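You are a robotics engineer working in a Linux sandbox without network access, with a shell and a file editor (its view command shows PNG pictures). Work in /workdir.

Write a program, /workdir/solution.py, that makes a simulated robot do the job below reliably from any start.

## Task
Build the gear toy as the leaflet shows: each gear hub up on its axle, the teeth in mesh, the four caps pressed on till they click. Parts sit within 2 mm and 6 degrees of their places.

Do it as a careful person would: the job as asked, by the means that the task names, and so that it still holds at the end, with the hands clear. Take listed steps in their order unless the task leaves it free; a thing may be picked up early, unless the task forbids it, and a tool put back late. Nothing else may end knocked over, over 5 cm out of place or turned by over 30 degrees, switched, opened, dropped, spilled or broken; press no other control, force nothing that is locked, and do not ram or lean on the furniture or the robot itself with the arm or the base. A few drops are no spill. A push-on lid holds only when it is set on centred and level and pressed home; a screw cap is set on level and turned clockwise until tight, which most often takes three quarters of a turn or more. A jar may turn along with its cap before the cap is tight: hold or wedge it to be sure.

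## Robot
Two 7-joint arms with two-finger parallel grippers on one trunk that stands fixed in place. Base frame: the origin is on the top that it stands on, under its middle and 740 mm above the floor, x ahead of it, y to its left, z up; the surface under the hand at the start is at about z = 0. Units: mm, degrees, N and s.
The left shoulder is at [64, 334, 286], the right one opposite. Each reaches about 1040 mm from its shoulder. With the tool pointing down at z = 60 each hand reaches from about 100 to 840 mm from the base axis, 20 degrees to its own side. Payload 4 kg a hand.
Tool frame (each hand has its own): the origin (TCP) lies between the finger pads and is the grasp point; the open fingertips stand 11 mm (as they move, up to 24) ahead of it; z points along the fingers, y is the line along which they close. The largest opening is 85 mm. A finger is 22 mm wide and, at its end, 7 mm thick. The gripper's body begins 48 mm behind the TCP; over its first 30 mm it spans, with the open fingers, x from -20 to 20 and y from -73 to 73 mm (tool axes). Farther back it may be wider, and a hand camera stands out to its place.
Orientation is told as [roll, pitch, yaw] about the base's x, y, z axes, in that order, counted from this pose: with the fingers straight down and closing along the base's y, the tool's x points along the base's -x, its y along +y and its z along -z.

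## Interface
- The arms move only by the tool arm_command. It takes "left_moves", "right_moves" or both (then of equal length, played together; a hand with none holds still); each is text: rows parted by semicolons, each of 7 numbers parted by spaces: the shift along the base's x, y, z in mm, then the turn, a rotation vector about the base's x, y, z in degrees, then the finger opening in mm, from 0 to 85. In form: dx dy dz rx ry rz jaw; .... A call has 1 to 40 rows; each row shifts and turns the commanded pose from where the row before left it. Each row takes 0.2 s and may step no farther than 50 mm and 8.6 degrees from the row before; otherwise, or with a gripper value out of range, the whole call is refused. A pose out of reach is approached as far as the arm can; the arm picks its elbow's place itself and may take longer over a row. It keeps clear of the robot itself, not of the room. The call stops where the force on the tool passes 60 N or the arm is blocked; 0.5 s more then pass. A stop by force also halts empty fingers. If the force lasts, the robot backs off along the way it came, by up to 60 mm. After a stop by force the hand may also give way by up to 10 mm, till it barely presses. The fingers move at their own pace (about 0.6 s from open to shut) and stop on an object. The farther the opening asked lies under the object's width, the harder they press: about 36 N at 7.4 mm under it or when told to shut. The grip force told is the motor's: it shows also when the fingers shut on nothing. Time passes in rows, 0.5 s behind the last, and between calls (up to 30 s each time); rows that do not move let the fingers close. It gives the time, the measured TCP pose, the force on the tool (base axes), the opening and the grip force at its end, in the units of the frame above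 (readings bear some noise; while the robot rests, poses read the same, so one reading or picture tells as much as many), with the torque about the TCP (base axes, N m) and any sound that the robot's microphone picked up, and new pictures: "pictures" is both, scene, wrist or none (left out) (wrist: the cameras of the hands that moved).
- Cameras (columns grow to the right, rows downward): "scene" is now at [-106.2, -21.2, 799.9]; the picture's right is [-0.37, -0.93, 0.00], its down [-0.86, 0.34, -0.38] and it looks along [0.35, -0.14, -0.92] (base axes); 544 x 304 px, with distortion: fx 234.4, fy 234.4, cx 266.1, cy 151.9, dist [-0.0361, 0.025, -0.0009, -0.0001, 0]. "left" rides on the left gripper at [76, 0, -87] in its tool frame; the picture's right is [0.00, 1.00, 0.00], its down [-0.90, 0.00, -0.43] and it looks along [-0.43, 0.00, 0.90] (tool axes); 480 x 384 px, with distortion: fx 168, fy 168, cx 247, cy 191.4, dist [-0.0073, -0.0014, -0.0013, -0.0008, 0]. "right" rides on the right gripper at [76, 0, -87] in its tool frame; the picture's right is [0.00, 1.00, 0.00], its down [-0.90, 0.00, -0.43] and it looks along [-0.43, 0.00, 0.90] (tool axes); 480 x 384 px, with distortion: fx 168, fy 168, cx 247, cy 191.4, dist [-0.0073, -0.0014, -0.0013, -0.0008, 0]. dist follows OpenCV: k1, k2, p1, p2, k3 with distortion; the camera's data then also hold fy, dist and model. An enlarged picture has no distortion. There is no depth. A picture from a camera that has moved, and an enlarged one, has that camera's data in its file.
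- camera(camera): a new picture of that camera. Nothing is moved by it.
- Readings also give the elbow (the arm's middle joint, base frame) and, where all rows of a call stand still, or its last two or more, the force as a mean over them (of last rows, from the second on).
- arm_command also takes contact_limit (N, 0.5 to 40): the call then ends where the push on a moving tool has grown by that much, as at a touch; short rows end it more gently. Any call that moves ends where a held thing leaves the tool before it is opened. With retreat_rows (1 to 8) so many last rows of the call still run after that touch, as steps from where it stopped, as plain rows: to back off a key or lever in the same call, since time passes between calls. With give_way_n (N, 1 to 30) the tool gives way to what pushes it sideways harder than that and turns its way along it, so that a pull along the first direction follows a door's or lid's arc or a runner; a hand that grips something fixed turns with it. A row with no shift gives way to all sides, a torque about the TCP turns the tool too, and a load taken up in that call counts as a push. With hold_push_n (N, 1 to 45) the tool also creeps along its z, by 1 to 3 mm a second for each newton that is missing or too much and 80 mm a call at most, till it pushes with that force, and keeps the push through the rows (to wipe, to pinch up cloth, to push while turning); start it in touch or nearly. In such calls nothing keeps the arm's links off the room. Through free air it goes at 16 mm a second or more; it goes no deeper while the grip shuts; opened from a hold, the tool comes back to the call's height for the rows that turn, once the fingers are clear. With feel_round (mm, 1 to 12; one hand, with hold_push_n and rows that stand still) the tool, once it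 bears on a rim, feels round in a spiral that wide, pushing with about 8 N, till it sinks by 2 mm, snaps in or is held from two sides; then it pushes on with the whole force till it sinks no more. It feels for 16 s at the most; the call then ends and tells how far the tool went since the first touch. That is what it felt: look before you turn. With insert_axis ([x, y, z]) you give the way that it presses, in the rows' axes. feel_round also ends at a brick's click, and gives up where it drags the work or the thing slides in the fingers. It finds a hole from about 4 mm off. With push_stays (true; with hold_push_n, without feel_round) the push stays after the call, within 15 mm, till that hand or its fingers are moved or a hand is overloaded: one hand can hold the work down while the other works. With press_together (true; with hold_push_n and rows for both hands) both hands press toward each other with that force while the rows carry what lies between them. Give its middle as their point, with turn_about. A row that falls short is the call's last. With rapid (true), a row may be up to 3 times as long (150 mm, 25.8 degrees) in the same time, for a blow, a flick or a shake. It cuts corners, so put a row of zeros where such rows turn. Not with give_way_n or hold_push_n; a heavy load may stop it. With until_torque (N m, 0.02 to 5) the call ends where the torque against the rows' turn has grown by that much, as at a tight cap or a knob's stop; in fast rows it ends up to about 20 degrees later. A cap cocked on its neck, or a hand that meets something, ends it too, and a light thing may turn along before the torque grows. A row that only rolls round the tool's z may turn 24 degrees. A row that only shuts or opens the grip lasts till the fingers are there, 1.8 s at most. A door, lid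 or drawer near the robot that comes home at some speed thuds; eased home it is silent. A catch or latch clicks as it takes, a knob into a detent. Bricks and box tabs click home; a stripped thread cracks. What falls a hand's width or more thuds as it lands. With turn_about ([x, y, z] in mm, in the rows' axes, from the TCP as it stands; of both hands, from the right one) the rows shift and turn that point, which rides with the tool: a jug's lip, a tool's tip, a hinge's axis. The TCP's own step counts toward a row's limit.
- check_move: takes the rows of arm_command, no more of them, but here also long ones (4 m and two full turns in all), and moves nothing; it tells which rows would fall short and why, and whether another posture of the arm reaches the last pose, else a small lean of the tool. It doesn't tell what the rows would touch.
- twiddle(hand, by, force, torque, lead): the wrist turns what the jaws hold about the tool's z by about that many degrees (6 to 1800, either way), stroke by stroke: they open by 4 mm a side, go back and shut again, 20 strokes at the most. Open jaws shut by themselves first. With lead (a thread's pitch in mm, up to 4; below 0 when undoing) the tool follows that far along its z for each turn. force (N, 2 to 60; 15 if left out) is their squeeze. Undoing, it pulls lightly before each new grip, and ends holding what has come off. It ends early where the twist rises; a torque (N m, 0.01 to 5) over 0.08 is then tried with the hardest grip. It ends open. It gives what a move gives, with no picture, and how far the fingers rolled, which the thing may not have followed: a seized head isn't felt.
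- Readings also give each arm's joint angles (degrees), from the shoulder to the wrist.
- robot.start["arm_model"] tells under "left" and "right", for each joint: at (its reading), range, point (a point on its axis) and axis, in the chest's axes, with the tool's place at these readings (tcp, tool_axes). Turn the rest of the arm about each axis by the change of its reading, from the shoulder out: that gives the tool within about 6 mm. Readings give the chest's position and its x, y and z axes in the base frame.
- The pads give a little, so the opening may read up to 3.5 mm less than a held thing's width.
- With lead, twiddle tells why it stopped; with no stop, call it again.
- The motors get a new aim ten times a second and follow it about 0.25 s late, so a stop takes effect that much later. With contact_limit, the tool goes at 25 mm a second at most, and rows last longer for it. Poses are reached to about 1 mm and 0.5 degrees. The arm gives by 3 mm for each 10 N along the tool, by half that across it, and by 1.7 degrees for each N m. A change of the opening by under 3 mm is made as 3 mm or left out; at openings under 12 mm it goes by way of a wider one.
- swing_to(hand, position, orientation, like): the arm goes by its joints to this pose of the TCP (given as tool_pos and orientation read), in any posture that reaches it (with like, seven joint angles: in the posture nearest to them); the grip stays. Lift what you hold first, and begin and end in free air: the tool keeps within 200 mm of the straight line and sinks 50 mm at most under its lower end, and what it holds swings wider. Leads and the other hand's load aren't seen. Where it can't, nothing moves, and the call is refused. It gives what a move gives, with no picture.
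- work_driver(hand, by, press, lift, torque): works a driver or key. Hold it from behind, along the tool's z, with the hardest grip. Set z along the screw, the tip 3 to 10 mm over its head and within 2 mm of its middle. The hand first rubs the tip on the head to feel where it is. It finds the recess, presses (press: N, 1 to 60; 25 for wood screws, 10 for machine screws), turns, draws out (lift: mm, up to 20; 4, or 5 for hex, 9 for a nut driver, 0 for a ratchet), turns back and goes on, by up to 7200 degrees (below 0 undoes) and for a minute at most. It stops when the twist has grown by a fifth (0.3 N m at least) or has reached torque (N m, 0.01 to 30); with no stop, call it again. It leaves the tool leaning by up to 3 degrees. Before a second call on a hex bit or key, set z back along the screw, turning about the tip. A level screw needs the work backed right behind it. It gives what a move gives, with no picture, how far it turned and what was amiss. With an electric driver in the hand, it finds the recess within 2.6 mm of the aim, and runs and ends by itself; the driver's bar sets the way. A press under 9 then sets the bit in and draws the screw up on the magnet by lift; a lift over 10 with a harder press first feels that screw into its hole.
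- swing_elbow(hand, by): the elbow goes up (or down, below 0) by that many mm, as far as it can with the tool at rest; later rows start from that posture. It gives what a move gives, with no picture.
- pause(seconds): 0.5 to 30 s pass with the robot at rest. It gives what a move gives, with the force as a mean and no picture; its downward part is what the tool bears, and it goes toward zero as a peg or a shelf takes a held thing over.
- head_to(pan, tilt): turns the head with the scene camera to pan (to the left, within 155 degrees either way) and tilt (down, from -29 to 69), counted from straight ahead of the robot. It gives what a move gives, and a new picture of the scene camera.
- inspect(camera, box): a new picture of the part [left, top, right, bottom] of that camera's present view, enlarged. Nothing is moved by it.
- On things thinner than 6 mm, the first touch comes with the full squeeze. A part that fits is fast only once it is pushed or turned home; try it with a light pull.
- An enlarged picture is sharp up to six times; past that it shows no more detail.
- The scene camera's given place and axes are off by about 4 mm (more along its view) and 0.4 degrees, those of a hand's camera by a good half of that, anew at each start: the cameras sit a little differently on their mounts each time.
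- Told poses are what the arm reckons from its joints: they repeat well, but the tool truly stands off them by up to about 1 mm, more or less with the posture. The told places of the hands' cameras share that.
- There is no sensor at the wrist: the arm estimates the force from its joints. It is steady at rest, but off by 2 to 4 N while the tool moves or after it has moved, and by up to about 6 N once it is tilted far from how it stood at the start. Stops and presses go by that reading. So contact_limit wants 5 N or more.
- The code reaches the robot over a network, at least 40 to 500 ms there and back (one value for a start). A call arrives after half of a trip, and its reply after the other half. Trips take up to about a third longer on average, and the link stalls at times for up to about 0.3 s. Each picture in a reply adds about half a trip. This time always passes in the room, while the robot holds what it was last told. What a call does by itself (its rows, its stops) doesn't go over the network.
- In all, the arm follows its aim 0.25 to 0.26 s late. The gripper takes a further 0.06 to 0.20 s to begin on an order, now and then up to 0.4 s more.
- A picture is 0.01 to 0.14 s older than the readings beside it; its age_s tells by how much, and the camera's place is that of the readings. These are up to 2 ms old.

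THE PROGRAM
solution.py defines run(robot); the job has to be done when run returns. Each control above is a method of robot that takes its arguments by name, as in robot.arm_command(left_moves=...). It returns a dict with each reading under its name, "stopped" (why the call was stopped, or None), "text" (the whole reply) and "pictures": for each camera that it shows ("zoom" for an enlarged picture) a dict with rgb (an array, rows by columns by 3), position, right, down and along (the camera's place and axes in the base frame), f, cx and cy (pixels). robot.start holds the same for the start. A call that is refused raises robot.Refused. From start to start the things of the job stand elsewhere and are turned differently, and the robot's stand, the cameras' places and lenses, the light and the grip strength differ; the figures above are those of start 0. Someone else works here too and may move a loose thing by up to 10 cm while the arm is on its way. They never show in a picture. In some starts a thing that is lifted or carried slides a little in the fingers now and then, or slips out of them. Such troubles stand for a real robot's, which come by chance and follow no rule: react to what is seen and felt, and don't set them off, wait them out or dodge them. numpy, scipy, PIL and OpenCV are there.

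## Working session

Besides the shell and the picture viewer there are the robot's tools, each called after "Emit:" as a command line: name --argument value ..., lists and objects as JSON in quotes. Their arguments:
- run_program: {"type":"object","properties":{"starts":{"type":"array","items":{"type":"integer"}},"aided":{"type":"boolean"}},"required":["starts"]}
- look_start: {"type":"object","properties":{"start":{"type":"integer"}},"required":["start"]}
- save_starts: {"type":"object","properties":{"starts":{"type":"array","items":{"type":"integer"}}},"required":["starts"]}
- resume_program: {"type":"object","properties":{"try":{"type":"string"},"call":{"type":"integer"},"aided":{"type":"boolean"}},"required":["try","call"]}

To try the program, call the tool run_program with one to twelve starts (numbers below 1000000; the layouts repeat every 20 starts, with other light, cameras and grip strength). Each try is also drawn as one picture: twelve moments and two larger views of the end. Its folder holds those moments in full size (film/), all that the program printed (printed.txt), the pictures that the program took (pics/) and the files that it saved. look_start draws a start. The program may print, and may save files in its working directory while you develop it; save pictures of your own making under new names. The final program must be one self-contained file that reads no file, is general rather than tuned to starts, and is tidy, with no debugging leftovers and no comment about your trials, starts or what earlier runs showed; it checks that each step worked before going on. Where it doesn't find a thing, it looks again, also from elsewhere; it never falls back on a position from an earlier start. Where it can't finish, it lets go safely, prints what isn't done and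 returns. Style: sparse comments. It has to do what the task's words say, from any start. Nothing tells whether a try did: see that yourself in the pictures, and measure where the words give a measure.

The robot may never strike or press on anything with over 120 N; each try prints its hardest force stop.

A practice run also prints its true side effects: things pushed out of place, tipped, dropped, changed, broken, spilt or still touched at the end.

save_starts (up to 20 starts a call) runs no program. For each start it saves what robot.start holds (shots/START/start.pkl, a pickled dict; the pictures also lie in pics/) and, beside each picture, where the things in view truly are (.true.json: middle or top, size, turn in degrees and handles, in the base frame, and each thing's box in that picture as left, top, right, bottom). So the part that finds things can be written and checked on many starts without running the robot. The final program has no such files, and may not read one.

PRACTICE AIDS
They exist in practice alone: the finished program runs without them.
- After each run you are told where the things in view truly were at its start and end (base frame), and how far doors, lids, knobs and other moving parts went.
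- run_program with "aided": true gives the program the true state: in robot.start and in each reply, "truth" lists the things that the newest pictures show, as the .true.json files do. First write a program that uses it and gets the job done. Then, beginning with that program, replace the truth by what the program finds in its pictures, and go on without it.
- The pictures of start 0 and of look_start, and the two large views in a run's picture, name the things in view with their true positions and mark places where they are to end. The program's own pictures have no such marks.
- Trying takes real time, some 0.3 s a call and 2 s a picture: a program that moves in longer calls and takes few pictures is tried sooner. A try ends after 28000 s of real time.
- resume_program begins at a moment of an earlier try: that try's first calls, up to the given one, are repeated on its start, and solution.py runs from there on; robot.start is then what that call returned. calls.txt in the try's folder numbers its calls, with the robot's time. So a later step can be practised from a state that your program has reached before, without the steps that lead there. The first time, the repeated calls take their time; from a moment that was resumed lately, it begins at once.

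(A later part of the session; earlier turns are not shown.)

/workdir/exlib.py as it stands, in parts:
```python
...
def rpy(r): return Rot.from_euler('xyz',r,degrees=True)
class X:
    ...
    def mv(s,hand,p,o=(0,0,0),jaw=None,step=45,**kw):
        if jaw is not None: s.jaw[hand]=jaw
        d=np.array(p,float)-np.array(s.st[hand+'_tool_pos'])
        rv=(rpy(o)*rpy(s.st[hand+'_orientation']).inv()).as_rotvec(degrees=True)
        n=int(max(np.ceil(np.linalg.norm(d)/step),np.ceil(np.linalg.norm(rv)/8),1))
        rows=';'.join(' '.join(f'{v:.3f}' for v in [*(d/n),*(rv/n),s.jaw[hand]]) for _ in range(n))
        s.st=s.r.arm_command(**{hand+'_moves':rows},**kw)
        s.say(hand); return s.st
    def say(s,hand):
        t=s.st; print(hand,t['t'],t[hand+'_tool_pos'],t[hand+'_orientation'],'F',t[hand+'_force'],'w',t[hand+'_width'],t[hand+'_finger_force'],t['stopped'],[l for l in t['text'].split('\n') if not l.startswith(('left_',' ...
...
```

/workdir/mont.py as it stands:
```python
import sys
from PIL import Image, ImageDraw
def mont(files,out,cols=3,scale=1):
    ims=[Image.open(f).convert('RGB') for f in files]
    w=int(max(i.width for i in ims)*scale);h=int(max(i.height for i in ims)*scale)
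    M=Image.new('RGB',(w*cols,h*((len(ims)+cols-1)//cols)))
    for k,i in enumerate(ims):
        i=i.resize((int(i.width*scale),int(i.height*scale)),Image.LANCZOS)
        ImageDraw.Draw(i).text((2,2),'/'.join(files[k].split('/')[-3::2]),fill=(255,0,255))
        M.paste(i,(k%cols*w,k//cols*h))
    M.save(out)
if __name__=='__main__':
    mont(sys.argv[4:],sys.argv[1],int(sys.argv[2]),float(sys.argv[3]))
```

```bash
cd /workdir; cut -c1-260 runs/005_start0/printed.txt | grep -v '^right_\|^chest' | sed 's/None \[\]//'
```

```text
left 1.6 [329.7, 19.7, 199.3] [0.2, -0.1, 40.1] F [-0.9, 0.4, 1.2] w 85.1 0.1 
left 3.1 [220.3, 20.9, 60.5] [-0.3, 0.1, 40.1] F [0.2, 0.2, 0.4] w 22.1 0.1 
zero rows
left 3.9 [220.6, 20.5, 61.2] [-0.3, 0.2, 40.1] F [0.4, 0.1, 0.0] w 22.1 0.0 
left 4.6 [220.6, 20.6, 61.1] [-0.3, 0.2, 40.1] F [0.4, 0.1, 0.0] w 22.1 0.1 
0.3 left 5.4 [220.6, 20.6, 61.1] [-0.3, 0.2, 40.1] F [0.4, 0.0, 0.1] w 22.1 0.0 
0.3 left 6.2 [220.7, 20.6, 61.1] [-0.3, 0.2, 40.1] F [0.4, 0.0, 0.0] w 22.1 0.0 
0.3 left 6.9 [221.4, 20.0, 60.9] [-0.3, 0.2, 40.1] F [-0.2, 0.4, 0.0] w 22.1 0.0 
-0.3 left 7.7 [221.3, 20.0, 60.8] [-0.3, 0.2, 40.1] F [-0.2, 0.3, 0.0] w 22.1 0.0 
-0.3 left 8.5 [220.5, 20.4, 60.7] [-0.3, 0.2, 40.1] F [0.2, 0.1, 0.4] w 22.1 0.1 
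-0.3 left 9.2 [220.5, 20.4, 60.8] [-0.3, 0.2, 40.1] F [0.1, 0.2, 0.3] w 22.1 0.0 
-0.3 left 10.0 [220.5, 20.4, 60.7] [-0.3, 0.2, 40.1] F [0.1, 0.1, 0.4] w 22.1 0.0 
1 left 10.8 [221.3, 20.1, 61.0] [-0.3, 0.2, 40.1] F [0.5, -0.3, 0.8] w 22.1 0.1 
-1 left 11.6 [220.4, 20.5, 60.7] [-0.3, 0.2, 40.1] F [0.2, -1.0, 0.1] w 22.1 0.1 
rx 0.3 left 12.3 [220.7, 20.5, 60.9] [-0.1, -0.2, 39.6] F [-0.5, -0.6, 1.5] w 22.1 0.0 
rx 0.3 left 13.1 [220.4, 20.4, 60.8] [0.0, -0.2, 39.6] F [-0.6, -0.5, 1.5] w 22.1 0.0 
rx -0.3 left 13.8 [220.4, 20.4, 60.8] [-0.1, -0.2, 39.6] F [-0.6, -0.6, 1.4] w 22.1 0.0 
rx -0.3 left 14.6 [220.1, 20.3, 60.7] [-0.3, 0.2, 39.6] F [0.1, -0.4, 0.6] w 22.1 0.1 
z -3 left 15.4 [220.1, 20.4, 57.4] [-0.3, 0.2, 39.6] F [-0.2, -0.5, 0.1] w 22.1 0.0 
z -3 left 16.1 [220.2, 20.5, 54.5] [-0.3, 0.2, 39.6] F [0.1, 0.1, 0.3] w 22.1 0.0 
z -3 left 16.9 [220.2, 20.6, 51.2] [-0.3, 0.2, 39.6] F [0.2, 0.9, 1.4] w 22.1 0.2 
z -3 left 17.7 [220.3, 20.1, 48.7] [-0.3, 0.2, 39.6] F [1.2, 1.5, 1.4] w 22.1 0.0 
z 3 left 18.4 [220.2, 20.6, 51.7] [-0.3, 0.2, 39.6] F [-0.7, 0.6, -0.6] w 22.1 0.1 
z 3 left 19.2 [220.1, 20.5, 54.4] [-0.3, 0.2, 39.6] F [-1.3, -0.2, -0.3] w 22.1 0.1 
z 3 left 20.0 [220.3, 20.4, 57.6] [-0.3, 0.2, 39.6] F [-1.2, -0.5, -0.4] w 22.1 0.1 
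z 3 left 20.7 [220.0, 20.7, 60.7] [-0.3, 0.2, 39.6] F [-0.3, 0.2, -1.2] w 22.1 0.0 
left 21.9 [220.0, 20.7, 60.7] [-0.3, 0.2, 39.6] F [-0.3, 0.2, -1.2] w 16.8 0.0 
left 24.3 [220.1, 20.2, 24.3] [-0.3, 0.2, 39.6] F [-0.8, 0.8, 1.4] w 16.8 0.0 stopped in row 9 (left hand): the force on the tool changed by as much as was asked; the commanded pose now lies on the row's line, as far along as the tool got ["stopped in row 9 (l
left 25.5 [220.1, 20.3, 24.3] [-0.3, 0.2, 39.6] F [-0.8, 0.9, 1.1] w 16.8 0.1 
t: 25.5
left_tool_pos: [220.1, 20.3, 24.3]
left_orientation: [-0.3, 0.2, 39.6]
left_force: [-0.8, 0.9, 1.1]
left_mean force: [-0.81, 0.8, 1.11]
left_wrist_torque: [-0.26, -0.16, -0.05]
left_width: 16.8
left_finger_force: 0.1
left_joint angles: [64.3, 35.1, 2.7, 125.5, -5.1, 19.3, 83.0]
left_elbow: [169.9, 113.9, 630.0]
left joints allow a turn about the tool's z of: [170.0, -260.0]
head pan, tilt: [-21.5, 67.6]
left 26.2 [219.8, 19.9, 49.8] [-0.1, -0.3, 40.1] F [0.1, -0.8, 1.0] w 16.8 0.0 
left 27.4 [219.9, 19.8, 49.6] [-0.1, -0.3, 40.1] F [0.0, -0.3, 1.6] w 22.1 0.1 
left 29.4 [219.8, 19.9, 23.9] [-0.1, -0.2, 40.1] F [0.2, -0.6, 2.0] w 22.1 0.1 stopped in row 7 (left hand): the force on the tool changed by as much as was asked; the commanded pose now lies on the row's line, as far along as the tool got ["stopped in row 7 (
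left 30.1 [220.1, 19.6, 50.3] [0.3, 0.0, 40.1] F [-0.3, 1.2, 0.0] w 22.1 0.0 
left 31.3 [220.4, 19.9, 50.2] [0.3, 0.0, 40.1] F [-0.8, 1.1, 0.1] w 33.9 0.1 
left 32.8 [220.3, 19.7, 37.2] [0.2, 0.1, 40.1] F [-1.1, 1.4, 0.4] w 33.9 0.1 stopped in row 5 (left hand): the force on the tool changed by as much as was asked; the commanded pose now lies on the row's line, as far along as the tool got ["stopped in row 5 (le
left 33.6 [220.0, 19.9, 50.1] [0.2, 0.0, 40.1] F [-1.4, 0.2, -1.0] w 33.9 0.1 
left 34.7 [220.1, 19.8, 50.1] [0.2, 0.0, 40.1] F [-1.6, 0.3, -1.0] w 49.9 0.0 
left 36.1 [220.5, 20.3, 40.8] [0.2, 0.0, 40.2] F [-0.6, 0.6, 1.5] w 49.9 0.1 stopped in row 4 (left hand): the force on the tool changed by as much as was asked; the commanded pose now lies on the row's line, as far along as the tool got ["stopped in row 4 (le
left 36.8 [219.0, 20.1, 50.0] [-0.2, -0.1, 39.7] F [-0.8, 0.0, 0.3] w 49.9 0.2 
left 38.2 [219.5, 20.0, 50.1] [-0.2, -0.1, 39.8] F [-0.8, 0.4, -0.1] w 85.1 0.1 
left 39.9 [219.2, 20.2, 30.7] [-0.3, -0.1, 39.8] F [-0.5, 0.3, 4.8] w 85.1 0.4 stopped in row 6 (left hand): the force on the tool changed by as much as was asked; the commanded pose now lies on the row's line, as far along as the tool got ["stopped in row 6 (
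left 40.7 [220.0, 19.8, 49.8] [0.2, 0.2, 40.2] F [-0.3, 0.3, -1.5] w 85.1 0.0 
left 42.2 [220.2, 19.7, 49.6] [0.2, 0.1, 40.3] F [-0.4, 0.3, -1.4] w 0.0 29.1 
left 44.2 [220.4, 19.9, 23.8] [0.2, 0.1, 40.2] F [-1.1, 0.6, 1.9] w 0.0 28.9 stopped in row 7 (left hand): the force on the tool changed by as much as was asked; the commanded pose now lies on the row's line, as far along as the tool got ["stopped in row 7 (le
left 45.0 [219.4, 20.3, 50.0] [-0.3, -0.1, 39.8] F [-1.1, -1.1, -0.3] w 0.0 28.2 
left 45.9 [220.6, 19.9, 100.1] [0.0, 0.2, 39.8] F [-0.2, 0.5, 0.1] w 33.9 0.2 
0 0 0 hand would fall short: row 21, 22, 23, 24, 25, 26, 27, 28, 29, 30, 31, 32, 33, 34, 35, 36, 37, 38, 39 (row 21: the arm would meet the robot's body; short by 5.0 mm and 0.0 degrees; no clear posture reaches the last pose from here)
0 -20 100 34, 35, 36, 37, 38, 39 (row 27: the arm would meet the robot's body; short by 3.0 mm and 0.0 degrees; no clear posture reaches the last pose from here; it does with the tool turned by [0.0, -15.0, 0.0] degrees about the base axes)
90 0 0 eft hand would fall short: row 22, 23, 24, 25, 26, 27, 28, 29, 30, 31, 32, 33, 34, 35, 36, 37, 38, 39 (row 22: the arm would meet the robot's body; short by 4.0 mm and 0.0 degrees; no clear posture reaches the last pose from here)
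90 -20 100 34, 35, 36, 37, 38, 39 (row 30: the arm would meet the robot's body; short by 6.0 mm and 0.0 degrees; no clear posture reaches the last pose from here; it does with the tool turned by [0.0, -15.0, 0.0] degrees about the base axes)
180 0 0 left hand would fall short: row 28, 29, 30, 31, 32, 33, 34, 35, 36, 37, 38, 39 (row 28: the arm would meet the robot's body; short by 8.0 mm and 0.0 degrees; no clear posture reaches the last pose from here)
180 -20 100 34, 35, 36, 37, 38, 39 (row 27: the arm would meet the robot's body; short by 3.0 mm and 0.0 degrees; no clear posture reaches the last pose from here; it does with the tool turned by [0.0, -15.0, 0.0] degrees about the base axes)
left 48.6 [300.7, 198.6, 100.0] [0.2, 0.1, 40.2] F [-1.6, 0.7, -0.2] w 33.9 0.0 
    [29.9, 17.6, 1.9, 134.4, -1.2, 28.3, 112.8] [172.9, 270.9, 686.9]
left 51.4 [448.6, 250.2, 100.6] [0.0, -0.1, 89.8] F [-1.1, -0.9, 0.2] w 33.9 0.1 
    [23.4, 28.8, 16.5, 113.3, -12.3, 39.6, 90.8] [250.1, 253.8, 654.0]
left 54.2 [449.7, 250.2, 99.0] [0.1, -0.1, 170.3] F [-0.2, 0.2, -0.1] w 33.9 0.2 
    [38.9, 32.7, 39.2, 113.8, -29.6, 43.9, 27.6] [244.0, 190.0, 637.9]
left 57.5 [200.6, -98.2, 99.5] [-0.1, 0.0, 169.9] F [-0.7, 1.8, -0.7] w 33.9 0.0 
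    [98.1, 38.2, 40.3, 103.5, -31.4, 50.0, -32.9] [30.1, 68.2, 613.9]
left 63.1 [200.5, -101.2, 99.5] [0.3, 0.0, -34.3] F [0.3, 0.3, -0.2] w 33.9 0.1 None ["left hand out of reach, approached as far as the arm can: row 21 (row 21: the arm would meet the robot's body; short by 0.0 mm and 4.0 degrees)"]
    [108.9, 46.5, 60.8, 103.3, -46.8, 59.8, -175.5] [-31.9, 35.2, 571.0]
left 63.8 [201.7, -93.7, 99.9] [0.3, 0.0, -32.8] F [-1.1, 0.1, 0.8] w 33.9 0.1 None ["left hand out of reach, approached as far as the arm can: row 1 (row 1: the arm would meet the robot's body; short by 29.0 mm and 6.0 degrees)"]
    [109.1, 46.1, 61.3, 104.6, -46.9, 59.3, -175.9] [-32.0, 36.8, 574.2]
left 66.6 [299.2, 330.5, 100.0] [-0.5, 0.1, 40.2] F [0.5, -0.1, 0.5] w 33.9 0.0 
    [58.7, 39.3, 89.2, 142.2, -54.0, 52.2, -149.8] [211.0, 104.1, 607.2]
left 67.6 [300.8, 329.3, 99.9] [0.2, 0.0, 24.8] F [-0.4, 1.5, -0.5] w 33.9 0.1 
    [58.8, 36.8, 85.8, 141.6, -52.0, 49.0, -138.8] [203.0, 116.1, 619.0]
left 68.6 [299.8, 330.5, 100.1] [0.2, 0.0, 15.1] F [0.2, 0.6, 0.5] w 33.9 0.1 
    [58.2, 34.6, 83.7, 141.8, -50.6, 46.6, -131.0] [198.1, 128.9, 629.0]
left 71.3 [300.2, 329.7, 100.6] [-0.1, -0.3, 90.3] F [-0.1, 1.4, 1.0] w 33.9 0.1 
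    [52.6, 75.2, 118.8, 141.7, -58.5, 94.7, -175.9] [319.9, 15.0, 388.1]
[52.6, 75.2, 118.7, 141.8, -58.4, 94.7, -175.8] [319.9, 15.0, 388.1] , 41.3, 90.1, -17.8, 70.7, -141.3]
head pan, tilt: [-21.5, 67.6]
```

```bash
cd /workdir; cat > body.py <<'E'
def run(robot):
    x=X(robot)
    def J(): x.say('left'); print('   ',x.st['left_joint angles'],x.st['left_elbow'])
    x.mv('left',[330,150,150],(0,0,40)); J()
    x.st=robot.arm_command(left_moves=';'.join(['0 0 0 0 0 20 85']*6)); J()
    x.st=robot.swing_elbow(hand='left',by=100); J()
    x.st=robot.arm_command(left_moves=';'.join(['0 0 0 0 0 -8 85']*15)); J()
    x.st=robot.swing_elbow(hand='left',by=100); J()
    x.st=robot.swing_elbow(hand='left',by=100); J()
    q=list(x.st['left_joint angles']); q[6]-=200
    x.st=robot.swing_to(hand='left',position=[330,150,150],orientation=[0,0,-120],like=q); J()
    q[6]+=150
    x.st=robot.swing_to(hand='left',position=[330,150,150],orientation=[0,0,90],like=q); J()
    x.st=robot.arm_command(left_moves='0 0 0 0 0 0 22;0 0 0 0 0 0 22'); J()
    x.mv('left',[250,150,120],(0,0,0),jaw=22)
    x.mv('right',[300,-200,200],(0,0,-80))
    x.mv('right',[250,-150,150],(0,0,-90))
    R=(rpy([75,0,0])*rpy([0,0,-90])).as_euler('xyz',degrees=True)
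    x.mv('right',[250,-50,150],R,pictures='both')
    x.mv('left',[250,150,120],(0,0,90),jaw=22); robot.camera(camera='right')
    x.mv('left',[250,150,120],(0,0,90),jaw=40); robot.camera(camera='right')
    x.mv('right',[250,-250,250],(0,0,-90))
    x.mv('left',[250,0,120],(0,0,180),jaw=85,pictures='wrist')
    x.mv('left',[200,0,120],(0,0,90),jaw=85,pictures='wrist')
E
cat exlib.py body.py > solution.py
```

```text
(no output)
```

Emit:
run_program --starts '[0]'

```text
start 0: the program ran to its end; ended at 50 s after 20 calls; force stops 0; side effects: none; picture: runs/006_start0/film.png
truly, at the start (base frame, mm): gear board middle [294.0, -111.0, 26.0], turned -87.0 degrees; red gear middle [419.0, -17.0, 17.0], turned -172.0 degrees; yellow gear middle [261.0, -468.0, 10.0], turned 150.0 degrees; blue gear middle [324.0, 120.0, 10.0], turned -165.0 degrees; green gear middle [212.0, 144.0, 10.0], turned -110.0 degrees; axle cap middle [289.0, 256.0, 9.0], turned -174.0 degrees; axle cap middle [423.0, -90.0, 9.0], turned -97.0 degrees; axle cap middle [164.0, -368.0, 9.0], turned 70.0 degrees; axle cap middle [122.0, -125.0, 9.0], turned -82.0 degrees; leaflet middle [579.0, -100.0, 133.0], turned -90.0 degrees
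truly, at the end (base frame, mm): gear board middle [294.0, -111.0, 26.0], turned -87.0 degrees; red gear middle [419.0, -17.0, 17.0], turned -172.0 degrees; yellow gear middle [261.0, -468.0, 10.0], turned 150.0 degrees; blue gear middle [324.0, 120.0, 10.0], turned -165.0 degrees; green gear middle [212.0, 144.0, 10.0], turned -110.0 degrees; axle cap middle [289.0, 256.0, 9.0], turned -174.0 degrees; axle cap middle [423.0, -90.0, 9.0], turned -97.0 degrees; axle cap middle [164.0, -368.0, 9.0], turned 70.0 degrees; axle cap middle [122.0, -125.0, 9.0], turned -82.0 degrees; top plate middle [325.0, 385.0, 24.0], turned -86.0 degrees; leaflet middle [579.0, -100.0, 133.0], turned -90.0 degrees; lantern rib middle [270.0, 523.0, 75.0], turned -90.0 degrees; lantern rib middle [315.0, 523.0, 75.0], turned -90.0 degrees; lantern rib middle [360.0, 523.0, 75.0], turned -90.0 degrees
m can: row 1']
    [58.5, 16.6, 30.8, 122.7, -12.0, 43.7, 119.9] [130.0, 227.8, 688.1]
left 11.1 [329.7, 149.9, 150.1] [0.2, -0.1, 40.1] F [-0.7, 0.8, -1.0] w 85.1 0.1 None ['left hand out of reach, approached as far as the arm can: row 1']
    [58.5, 16.6, 30.8, 122.7, -12.0, 43.7, 119.9] [130.0, 227.8, 688.1]
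left 21.9 [329.9, 149.9, 150.0] [-0.1, 0.0, -120.2] F [-1.2, -0.4, 1.4] w 85.1 0.1 None []
    [58.9, 16.6, 31.4, 122.8, -12.5, 43.7, -79.1] [128.9, 228.1, 688.1]
left 30.1 [329.9, 150.2, 149.7] [-0.1, -0.1, 90.2] F [0.1, 0.5, -0.4] w 85.1 0.0 None []
    [55.2, 16.1, 26.6, 122.9, -10.2, 43.1, 67.8] [133.0, 235.0, 688.9]
left 31.7 [329.9, 150.2, 149.7] [-0.1, -0.1, 90.2] F [0.0, 0.4, -0.4] w 22.1 0.0 None []
    [55.2, 16.1, 26.6, 122.9, -10.2, 43.1, 67.8] [133.0, 235.0, 688.9]
left 34.7 [249.4, 149.9, 119.6] [0.2, -0.1, -0.2] F [1.0, -0.3, 0.3] w 22.1 0.0 None []
right 37.9 [320.6, -233.6, 204.8] [0.3, -0.1, -71.2] F [-1.3, -0.4, 0.4] w 85.1 0.1 None ['right hand out of reach, approached as far as the arm can: row 10 (row 10: joint 6, 7 at its end (1 is at the shoulder); short by 7.0 mm and 2.0 degrees)']
right 38.6 [318.6, -233.3, 203.7] [0.2, 0.1, -71.2] F [-0.7, 0.1, 0.5] w 85.1 0.2 None ['right hand out of reach, approached as far as the arm can: row 1 (row 1: joint 6, 7 at its end (1 is at the shoulder); short by 39.0 mm and 6.0 degrees)']
right 39.4 [313.3, -226.1, 200.1] [1.0, 3.8, -72.0] F [-0.9, 0.0, 2.1] w 85.1 0.1 None ['right hand out of reach, approached as far as the arm can: row 1 (row 1: joint 6, 7 at its end (1 is at the shoulder); short by 11.0 mm and 4.0 degrees)']
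left 42.5 [249.6, 149.8, 120.4] [0.2, 0.2, 90.2] F [-0.3, 1.5, 1.2] w 22.1 0.0 None []
left 43.8 [249.7, 149.6, 119.3] [-0.5, -0.1, 89.5] F [-0.3, 1.0, 1.1] w 40.0 0.0 None []
right 44.7 [305.6, -229.8, 205.4] [1.0, 3.8, -73.5] F [-0.4, 2.0, 0.8] w 85.1 0.0 None ['right hand out of reach, approached as far as the arm can: row 1 (row 1: joint 6, 7 at its end (1 is at the shoulder); short by 18.0 mm and 4.0 degrees)']
left 49.0 [250.1, 131.7, 119.5] [-0.5, 0.0, 101.0] F [-1.5, 1.2, -0.1] w 85.1 0.0 None ['left hand out of reach, approached as far as the arm can: row 2 (row 2: the arm would meet the other arm; short by 6.0 mm and 4.0 degrees)']
left 49.8 [250.2, 131.6, 119.5] [-0.5, 0.0, 101.0] F [-1.5, 1.2, -0.1] w 85.1 0.0 None ['left hand out of reach, approached as far as the arm can: row 1 (row 1: the arm would meet the other arm; short by 35.0 mm and 3.0 degrees)']
```

```bash
cd /workdir; cut -c1-200 runs/006_start0/printed.txt | head -20| sed 's/None \[\]//'; python3 mont.py pics/a.png 3 1.2 $(ls runs/006_start0/pics/*.png | grep -v 000_)
```

```text
left 1.8 [329.2, 151.0, 149.7] [-0.1, -0.1, 40.2] F [-0.1, 1.6, 1.8] w 85.1 0.1 
left 1.8 [329.2, 151.0, 149.7] [-0.1, -0.1, 40.2] F [-0.1, 1.6, 1.8] w 85.1 0.1 
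    [40.5, 15.1, 8.5, 122.7, -3.2, 42.3, 109.9] [148.0, 261.8, 692.0]
left 3.9 [329.7, 149.7, 150.5] [-0.2, 0.2, 160.1] F [-0.3, 0.6, -0.5] w 85.1 0.1 
    [91.5, 47.0, 94.8, 123.9, -50.5, 70.5, 47.2] [64.0, 18.1, 568.0]
left 5.8 [329.3, 150.1, 150.5] [0.0, -0.1, 160.1] F [-0.1, -0.9, 0.3] w 85.1 0.2 
    [82.6, 24.6, 65.3, 123.5, -29.7, 49.7, 20.8] [91.9, 151.9, 666.0]
left 9.3 [329.7, 149.9, 150.1] [0.2, -0.1, 39.9] F [-0.8, 0.8, -1.0] w 85.1 0.1 
    [58.5, 16.5, 30.7, 122.8, -12.0, 43.7, 120.0] [130.0, 227.8, 688.1]
left 10.2 [329.7, 149.9, 150.1] [0.2, -0.1, 40.1] F [-0.8, 0.9, -1.0] w 85.1 0.0 None ['left hand out of reach, approached as far as the arm can: row 1']
    [58.5, 16.6, 30.8, 122.7, -12.0, 43.7, 119.9] [130.0, 227.8, 688.1]
left 11.1 [329.7, 149.9, 150.1] [0.2, -0.1, 40.1] F [-0.7, 0.8, -1.0] w 85.1 0.1 None ['left hand out of reach, approached as far as the arm can: row 1']
    [58.5, 16.6, 30.8, 122.7, -12.0, 43.7, 119.9] [130.0, 227.8, 688.1]
left 21.9 [329.9, 149.9, 150.0] [-0.1, 0.0, -120.2] F [-1.2, -0.4, 1.4] w 85.1 0.1 
    [58.9, 16.6, 31.4, 122.8, -12.5, 43.7, -79.1] [128.9, 228.1, 688.1]
left 30.1 [329.9, 150.2, 149.7] [-0.1, -0.1, 90.2] F [0.1, 0.5, -0.4] w 85.1 0.0 
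    [55.2, 16.1, 26.6, 122.9, -10.2, 43.1, 67.8] [133.0, 235.0, 688.9]
left 31.7 [329.9, 150.2, 149.7] [-0.1, -0.1, 90.2] F [0.0, 0.4, -0.4] w 22.1 0.0 
    [55.2, 16.1, 26.6, 122.9, -10.2, 43.1, 67.8] [133.0, 235.0, 688.9]
left 34.7 [249.4, 149.9, 119.6] [0.2, -0.1, -0.2] F [1.0, -0.3, 0.3] w 22.1 0.0 
```

View /workdir/pics/a.png

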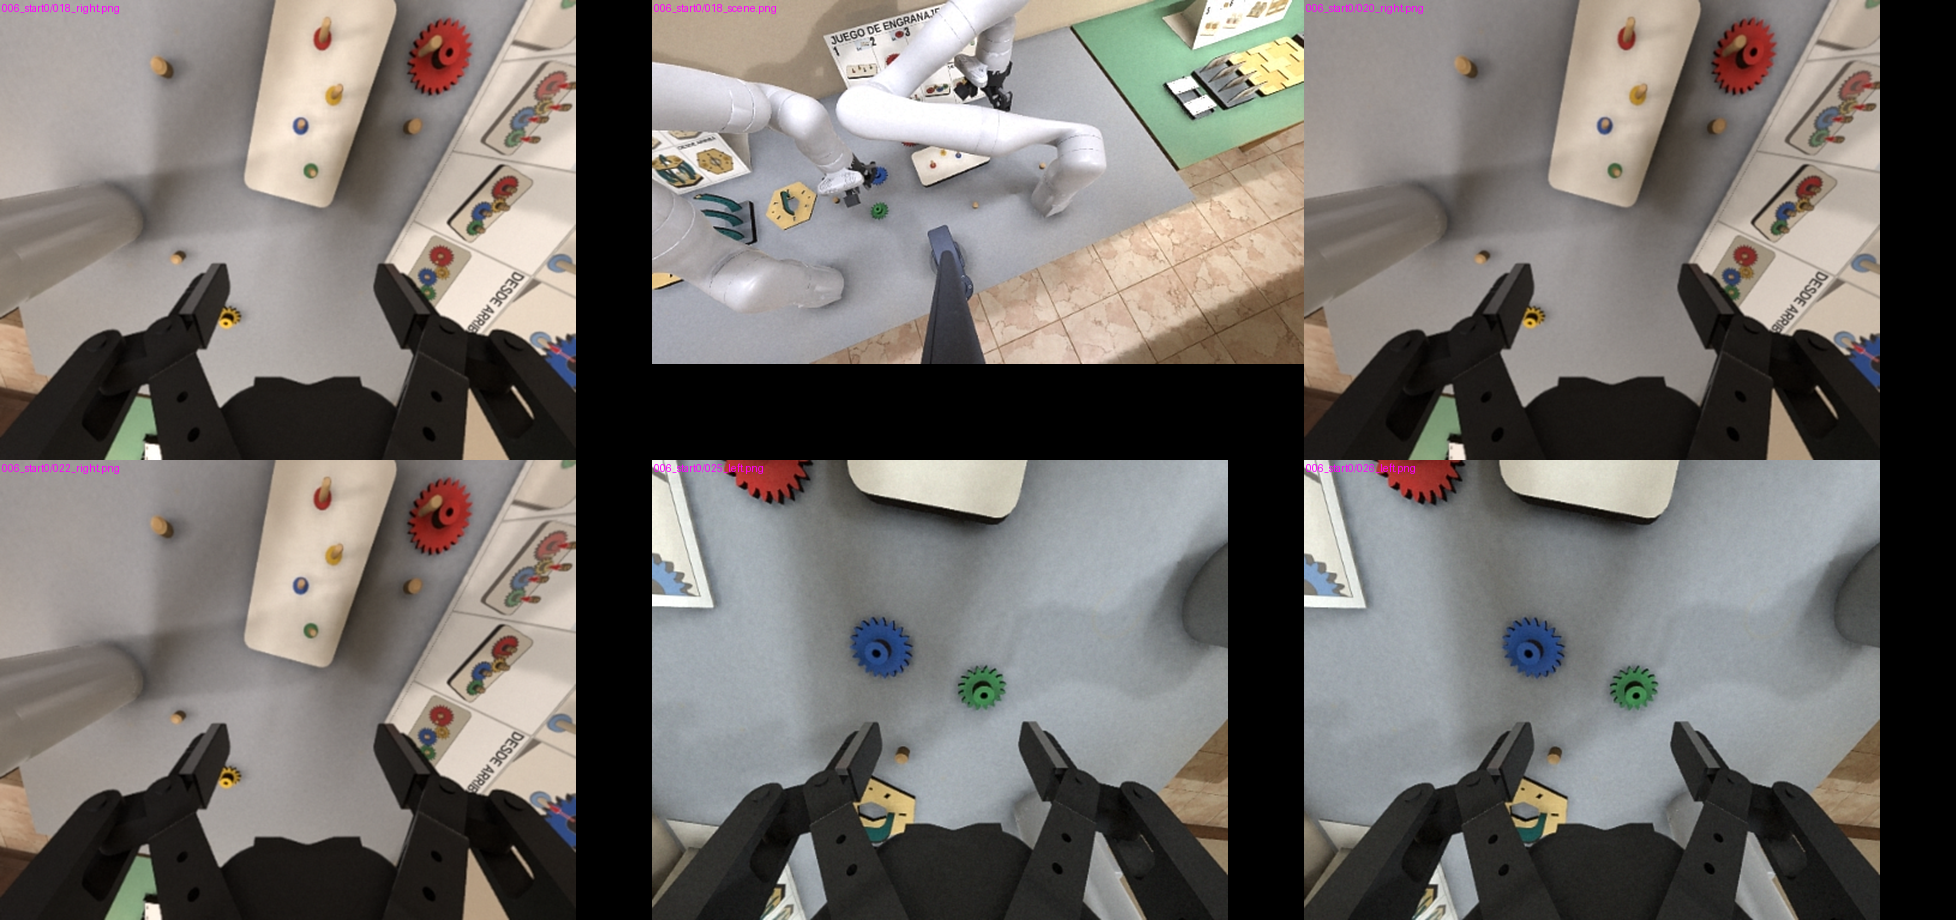

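```bash
cd /workdir; mkdir -p src; cat > src/a_head.py <<'E'
"""Builds the gear toy: red, yellow, blue and green gear in mesh, then the four caps."""
from collections import namedtuple

import cv2
import numpy as np
from scipy import ndimage as ndi
from scipy.optimize import least_squares
from scipy.spatial.transform import Rotation

# The kit, in mm. A part's origin is the middle of its underside.
COLOURS = ("red", "yellow", "blue", "green")
TEETH = {"red": 22, "yellow": 13, "blue": 19, "green": 16}
MODULE, PLATE, HUB_R, HUB_TOP, HOLE_R = 3.0, 6.0, 11.0, 20.0, 4.25
CRANK_AT, CRANK_R, CRANK_TOP = 23.0, 5.5, 33.0
CAP_R, CAP_TOP = 8.5, 17.0
CAP_PROFILE = ((8.5, 0.0), (8.5, 14.0), (7.0, 15.8), (4.8, 17.0))
BOARD_HALF, BOARD_TOP, BOARD_CORNER = np.array([112.5, 60.0]), 20.0, 14.0
AXLES = {"red": (-60.6, -5.9), "yellow": (-15.82, 22.08), "blue": (23.75, -5.62), "green": (69.48, 20.78)}
AXLE_R, AXLE_TOP, WASHER_R, SEAT = 4.0, 52.0, 9.5, 22.0
CAP_SEAT = SEAT + HUB_TOP
LEAFLET_HALF, LEAFLET_DEPTH, LEAFLET_TOP, LEAFLET_LEAN = 210.0, 195.0, 265.0, np.radians(22)

# The robot.
TIP = 24.0
WRIST = 310.0
UPPER_ARM, FOREARM = 421.0, 314.0
MAST_R = 45.0
DOWN = np.diag([-1.0, 1.0, -1.0])
X, Y, Z = np.eye(3)


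class Setback(Exception):
    """A step did not work; the job goes on from a fresh look."""


def unit(v):
    return v / np.maximum(np.linalg.norm(v, axis=-1, keepdims=True), 1e-9)


def wrap(angle, period=360.0):
    return (angle + period / 2) % period - period / 2


def bearing(v):
    return np.degrees(np.arctan2(v[1], v[0]))


def turn(axis, degrees=1.0):
    return cv2.Rodrigues(np.radians(degrees) * np.asarray(axis, float))[0]


def rotvec(rot):
    return Rotation.from_matrix(rot).as_rotvec(degrees=True)


def ring(radius, z, angles):
    """Points of a level circle, and their counter-clockwise tangents."""
    radius, z, angles = np.broadcast_arrays(radius, z, angles)
    c, s = np.cos(angles), np.sin(angles)
    return np.stack([radius * c, radius * s, z], -1), np.stack([-s, c, 0 * c], -1)


def around(n):
    return np.linspace(0, 2 * np.pi, n, endpoint=False)


class Pose:
    def __init__(self, pos=(0, 0, 0), rot=np.eye(3)):
        self.pos, self.rot = np.array(pos, float), np.array(rot, float)

    @staticmethod
    def level(xy, z=0.0, yaw=0.0):
        return Pose((xy[0], xy[1], z), turn(Z, yaw))

    def __matmul__(self, other):
        return Pose(self.apply(other.pos), self.rot @ other.rot)

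    def apply(self, points):
        return np.asarray(points, float) @ self.rot.T + self.pos

    def inverse(self):
        return Pose(-self.rot.T @ self.pos, self.rot.T)

    def shifted(self, by):
        return Pose(self.pos + by, self.rot)

    def at_height(self, z):
        return Pose((*self.xy, z), self.rot)

    def turned(self, degrees):
        return Pose(self.pos, turn(Z, degrees) @ self.rot)

    def distance(self, other):
        return np.linalg.norm(self.pos - other.pos)

    @property
    def xy(self):
        return self.pos[:2]

    @property
    def yaw(self):
        return bearing(self.rot[:, 0])

    @property
    def tilt(self):
        return np.degrees(np.arccos(np.clip(self.rot[2, 2], -1, 1)))


def tool_pose(pos, yaw, lean=0.0):
    """Fingers down; a positive lean moves the wrist away from the camera's side."""
    return Pose(pos, turn(Z, yaw) @ turn(Y, lean) @ DOWN)


E
cat > src/d_arm.py <<'E'
class Arm:
    def __init__(self, robot, side):
        self.robot, self.side = robot, side
        start = robot.start
        model = start["arm_model"][side]
        chest = Pose(start["chest position"], np.array(start["chest axes"]).T)
        self.points, self.axes = chest.apply(model["point"]), np.array(model["axis"]) @ chest.rot.T
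        self.zero = np.array(model["at"])
        self.zero_pose = chest @ Pose(model["tcp"], np.array(model["tool_axes"]).T)
        self.shoulder = np.array([*self.points[0, :2], self.points[1, 2]])
        self.outward = np.sign(self.shoulder[1])
        self.roll_sign = np.sign(self.axes[6] @ self.zero_pose.rot[:, 2])
        self.read(start)
        self.aim, self.jaw = self.pose, min(self.width, 85.0)
        self.camera = Camera(robot, side, self)
        self.load = None

    def read(self, reply):
        rpy = Rotation.from_euler("xyz", reply[self.side + "_orientation"], degrees=True)
        self.pose = Pose(reply[self.side + "_tool_pos"], rpy.as_matrix() @ DOWN)
        self.force = np.array(reply[self.side + "_force"])
        self.width = reply[self.side + "_width"]
        self.joints = np.array(reply[self.side + "_joint angles"])
        self.elbow = np.array(reply[self.side + "_elbow"])
        self.stopped, self.text = reply["stopped"], reply["text"]

    def azimuth(self, pos):
        return bearing(pos - self.shoulder)

    def posture(self, pose):
        """With the elbow straight up: the wrist's distance, the elbow, and the last joint's roll (0..360)."""
        wrist = pose.pos - WRIST * pose.rot[:, 2]
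        span = np.linalg.norm(wrist - self.shoulder)
        along = (wrist - self.shoulder) / span
        foot = (span ** 2 + UPPER_ARM ** 2 - FOREARM ** 2) / (2 * span)
        rise = np.sqrt(max(UPPER_ARM ** 2 - foot ** 2, 0))
        elbow = self.shoulder + foot * along + rise * unit(Z - along[2] * along)
        hinge = unit(np.cross(wrist - elbow, pose.rot[:, 2]))
        roll = np.degrees(np.arctan2(hinge @ -pose.rot[:, 0], hinge @ pose.rot[:, 1])) % 360
        return span, elbow, roll

    @property
    def roll(self):
        return 180 - self.roll_sign * self.joints[6]

    def reaches(self, pose):
        span, _, roll = self.posture(pose)
        return 256 < span < 715 and 22 < roll < 338

    def solve(self, pose):
        """Joint angles for a pose, with the elbow up."""
        q = self.joints.copy()
        q[0] = np.sign(self.axes[0, 2]) * self.azimuth(pose.pos)
        q[[1, 2, 3, 4, 5]] = 30, 0, 100, 0, 50
        q[6] = self.roll_sign * (180 - self.posture(pose)[2])
        free = [0, 1, 3, 4, 5, 6]
        for _ in range(30):
            link, points, axes = Pose(), [], []
            for point, axis, angle in zip(self.points, self.axes, q - self.zero):
                points.append(link.apply(point))
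                axes.append(link.rot @ axis)
                rot = turn(axis, angle)
                link = link @ Pose(point - rot @ point, rot)
            tool = link @ self.zero_pose
            error = np.r_[(pose.pos - tool.pos) / 300, np.radians(rotvec(pose.rot @ tool.rot.T))]
            jac = np.hstack([np.cross(axes, tool.pos - np.array(points)) / 300, axes]).T[:, free]
            step = np.degrees(np.linalg.solve(jac.T @ jac + 1e-3 * np.eye(6), jac.T @ error))
            q[free] += step * min(1, 20 / max(np.abs(step).max(), 1e-9))
        return q

    def rows(self, path, step=40.0, step_turn=7.0):
        rows, last = [], self.aim
        for pose in path:
            shift, spin = pose.pos - last.pos, rotvec(pose.rot @ last.rot.T)
            n = int(max(np.linalg.norm(shift) / step, np.linalg.norm(spin) / step_turn)) + 1
            rows += [np.r_[shift, spin] / n] * n
            last = pose
        return rows

    def spell(self, rows):
        return {self.side + "_moves": ";".join(" ".join(f"{v:.3f}" for v in (*row, self.jaw)) for row in rows)}

    def command(self, rows, **options):
        self.read(self.robot.arm_command(**self.spell(rows), **options))

    def can_follow(self, path):
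        """Asks the robot whether the arm gets along this path."""
        rows = self.rows(path, 500.0, 45.0)[:40]
        try:
            return "fall short" not in self.robot.check_move(**self.spell(rows))["text"]
        except self.robot.Refused:
            return False

    def move(self, *path, step=40.0, **options):
        """Follows a path; False if the arm was stopped or fell short."""
        rows = self.rows(path, step) + [np.zeros(6)]
        for first in range(0, len(rows), 40):
            self.command(rows[first:first + 40], **options)
            if self.stopped or "out of reach" in self.text:
                self.aim = self.pose
                return False
        near = self.pose.distance(path[-1]) < 2
        self.aim = path[-1] if near else self.pose
        return True

    def settle(self, goal, within=0.4):
        """Moves to a pose, then nudges the aim against the joints' friction."""
        if not self.move(goal):
            return False
        for _ in range(5):
            miss = goal.pos - self.pose.pos
            if np.linalg.norm(miss[:2]) < within:
                break
            self.move(self.aim.shifted(0.7 * miss))
        return True

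    def swing(self, pose):
        rpy = Rotation.from_matrix(pose.rot @ DOWN).as_euler("xyz", degrees=True)
        try:
            self.read(self.robot.swing_to(hand=self.side, position=pose.pos.tolist(), orientation=rpy.tolist(),
                                          like=self.solve(pose).tolist()))
        except self.robot.Refused:
            return False
        arrived = not self.stopped and self.pose.distance(pose) < 3
        self.aim = pose if arrived else self.pose
        return arrived

    def grip(self, opening):
        self.jaw = opening
        self.command([np.zeros(6)] * 2)


E
cat > body.py <<'E'
class Camera:
    def __init__(s,*a): pass
def run(robot):
    arms=[Arm(robot,s) for s in('left','right')]
    for a in arms:
        print(a.side,a.roll_sign,a.roll,a.posture(a.pose),a.joints,a.solve(a.pose).round(1))
        az=a.outward*35; p=a.shoulder+turn(Z,az)@[320,0,0]; p[2]=350
        up=a.pose.at_height(350)
        a.move(up,Pose(p,turn(Z,az-a.azimuth(a.pose.pos))@up.rot))
        print(a.joints,a.stopped,a.pose.pos)
        g=tool_pose(p,az+a.outward*-90)
        print(a.swing(g),a.joints,a.solve(g).round(1),a.roll,a.posture(g))
    r=robot.head_to(pan=0,tilt=65); c=r['pictures']['scene']
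    A=np.array([c['right'],c['down'],c['along']])
    for x in (90,430):
        for y in (-240,240):
            P=np.array([[x+i*200,y+j*290,0] for i in(-1,1) for j in(-1,1)])
            q=(P-c['position'])@A.T; uv=q[:,:2]/q[:,2:]*c['f']+[c['cx'],c['cy']]
            robot.inspect(camera='scene',box=[int(v) for v in np.r_[uv.min(0),uv.max(0)]])
    robot.camera(camera='left'); robot.camera(camera='right')
E
cat src/a_head.py src/d_arm.py body.py > solution.py
```

```text
(no output)
```

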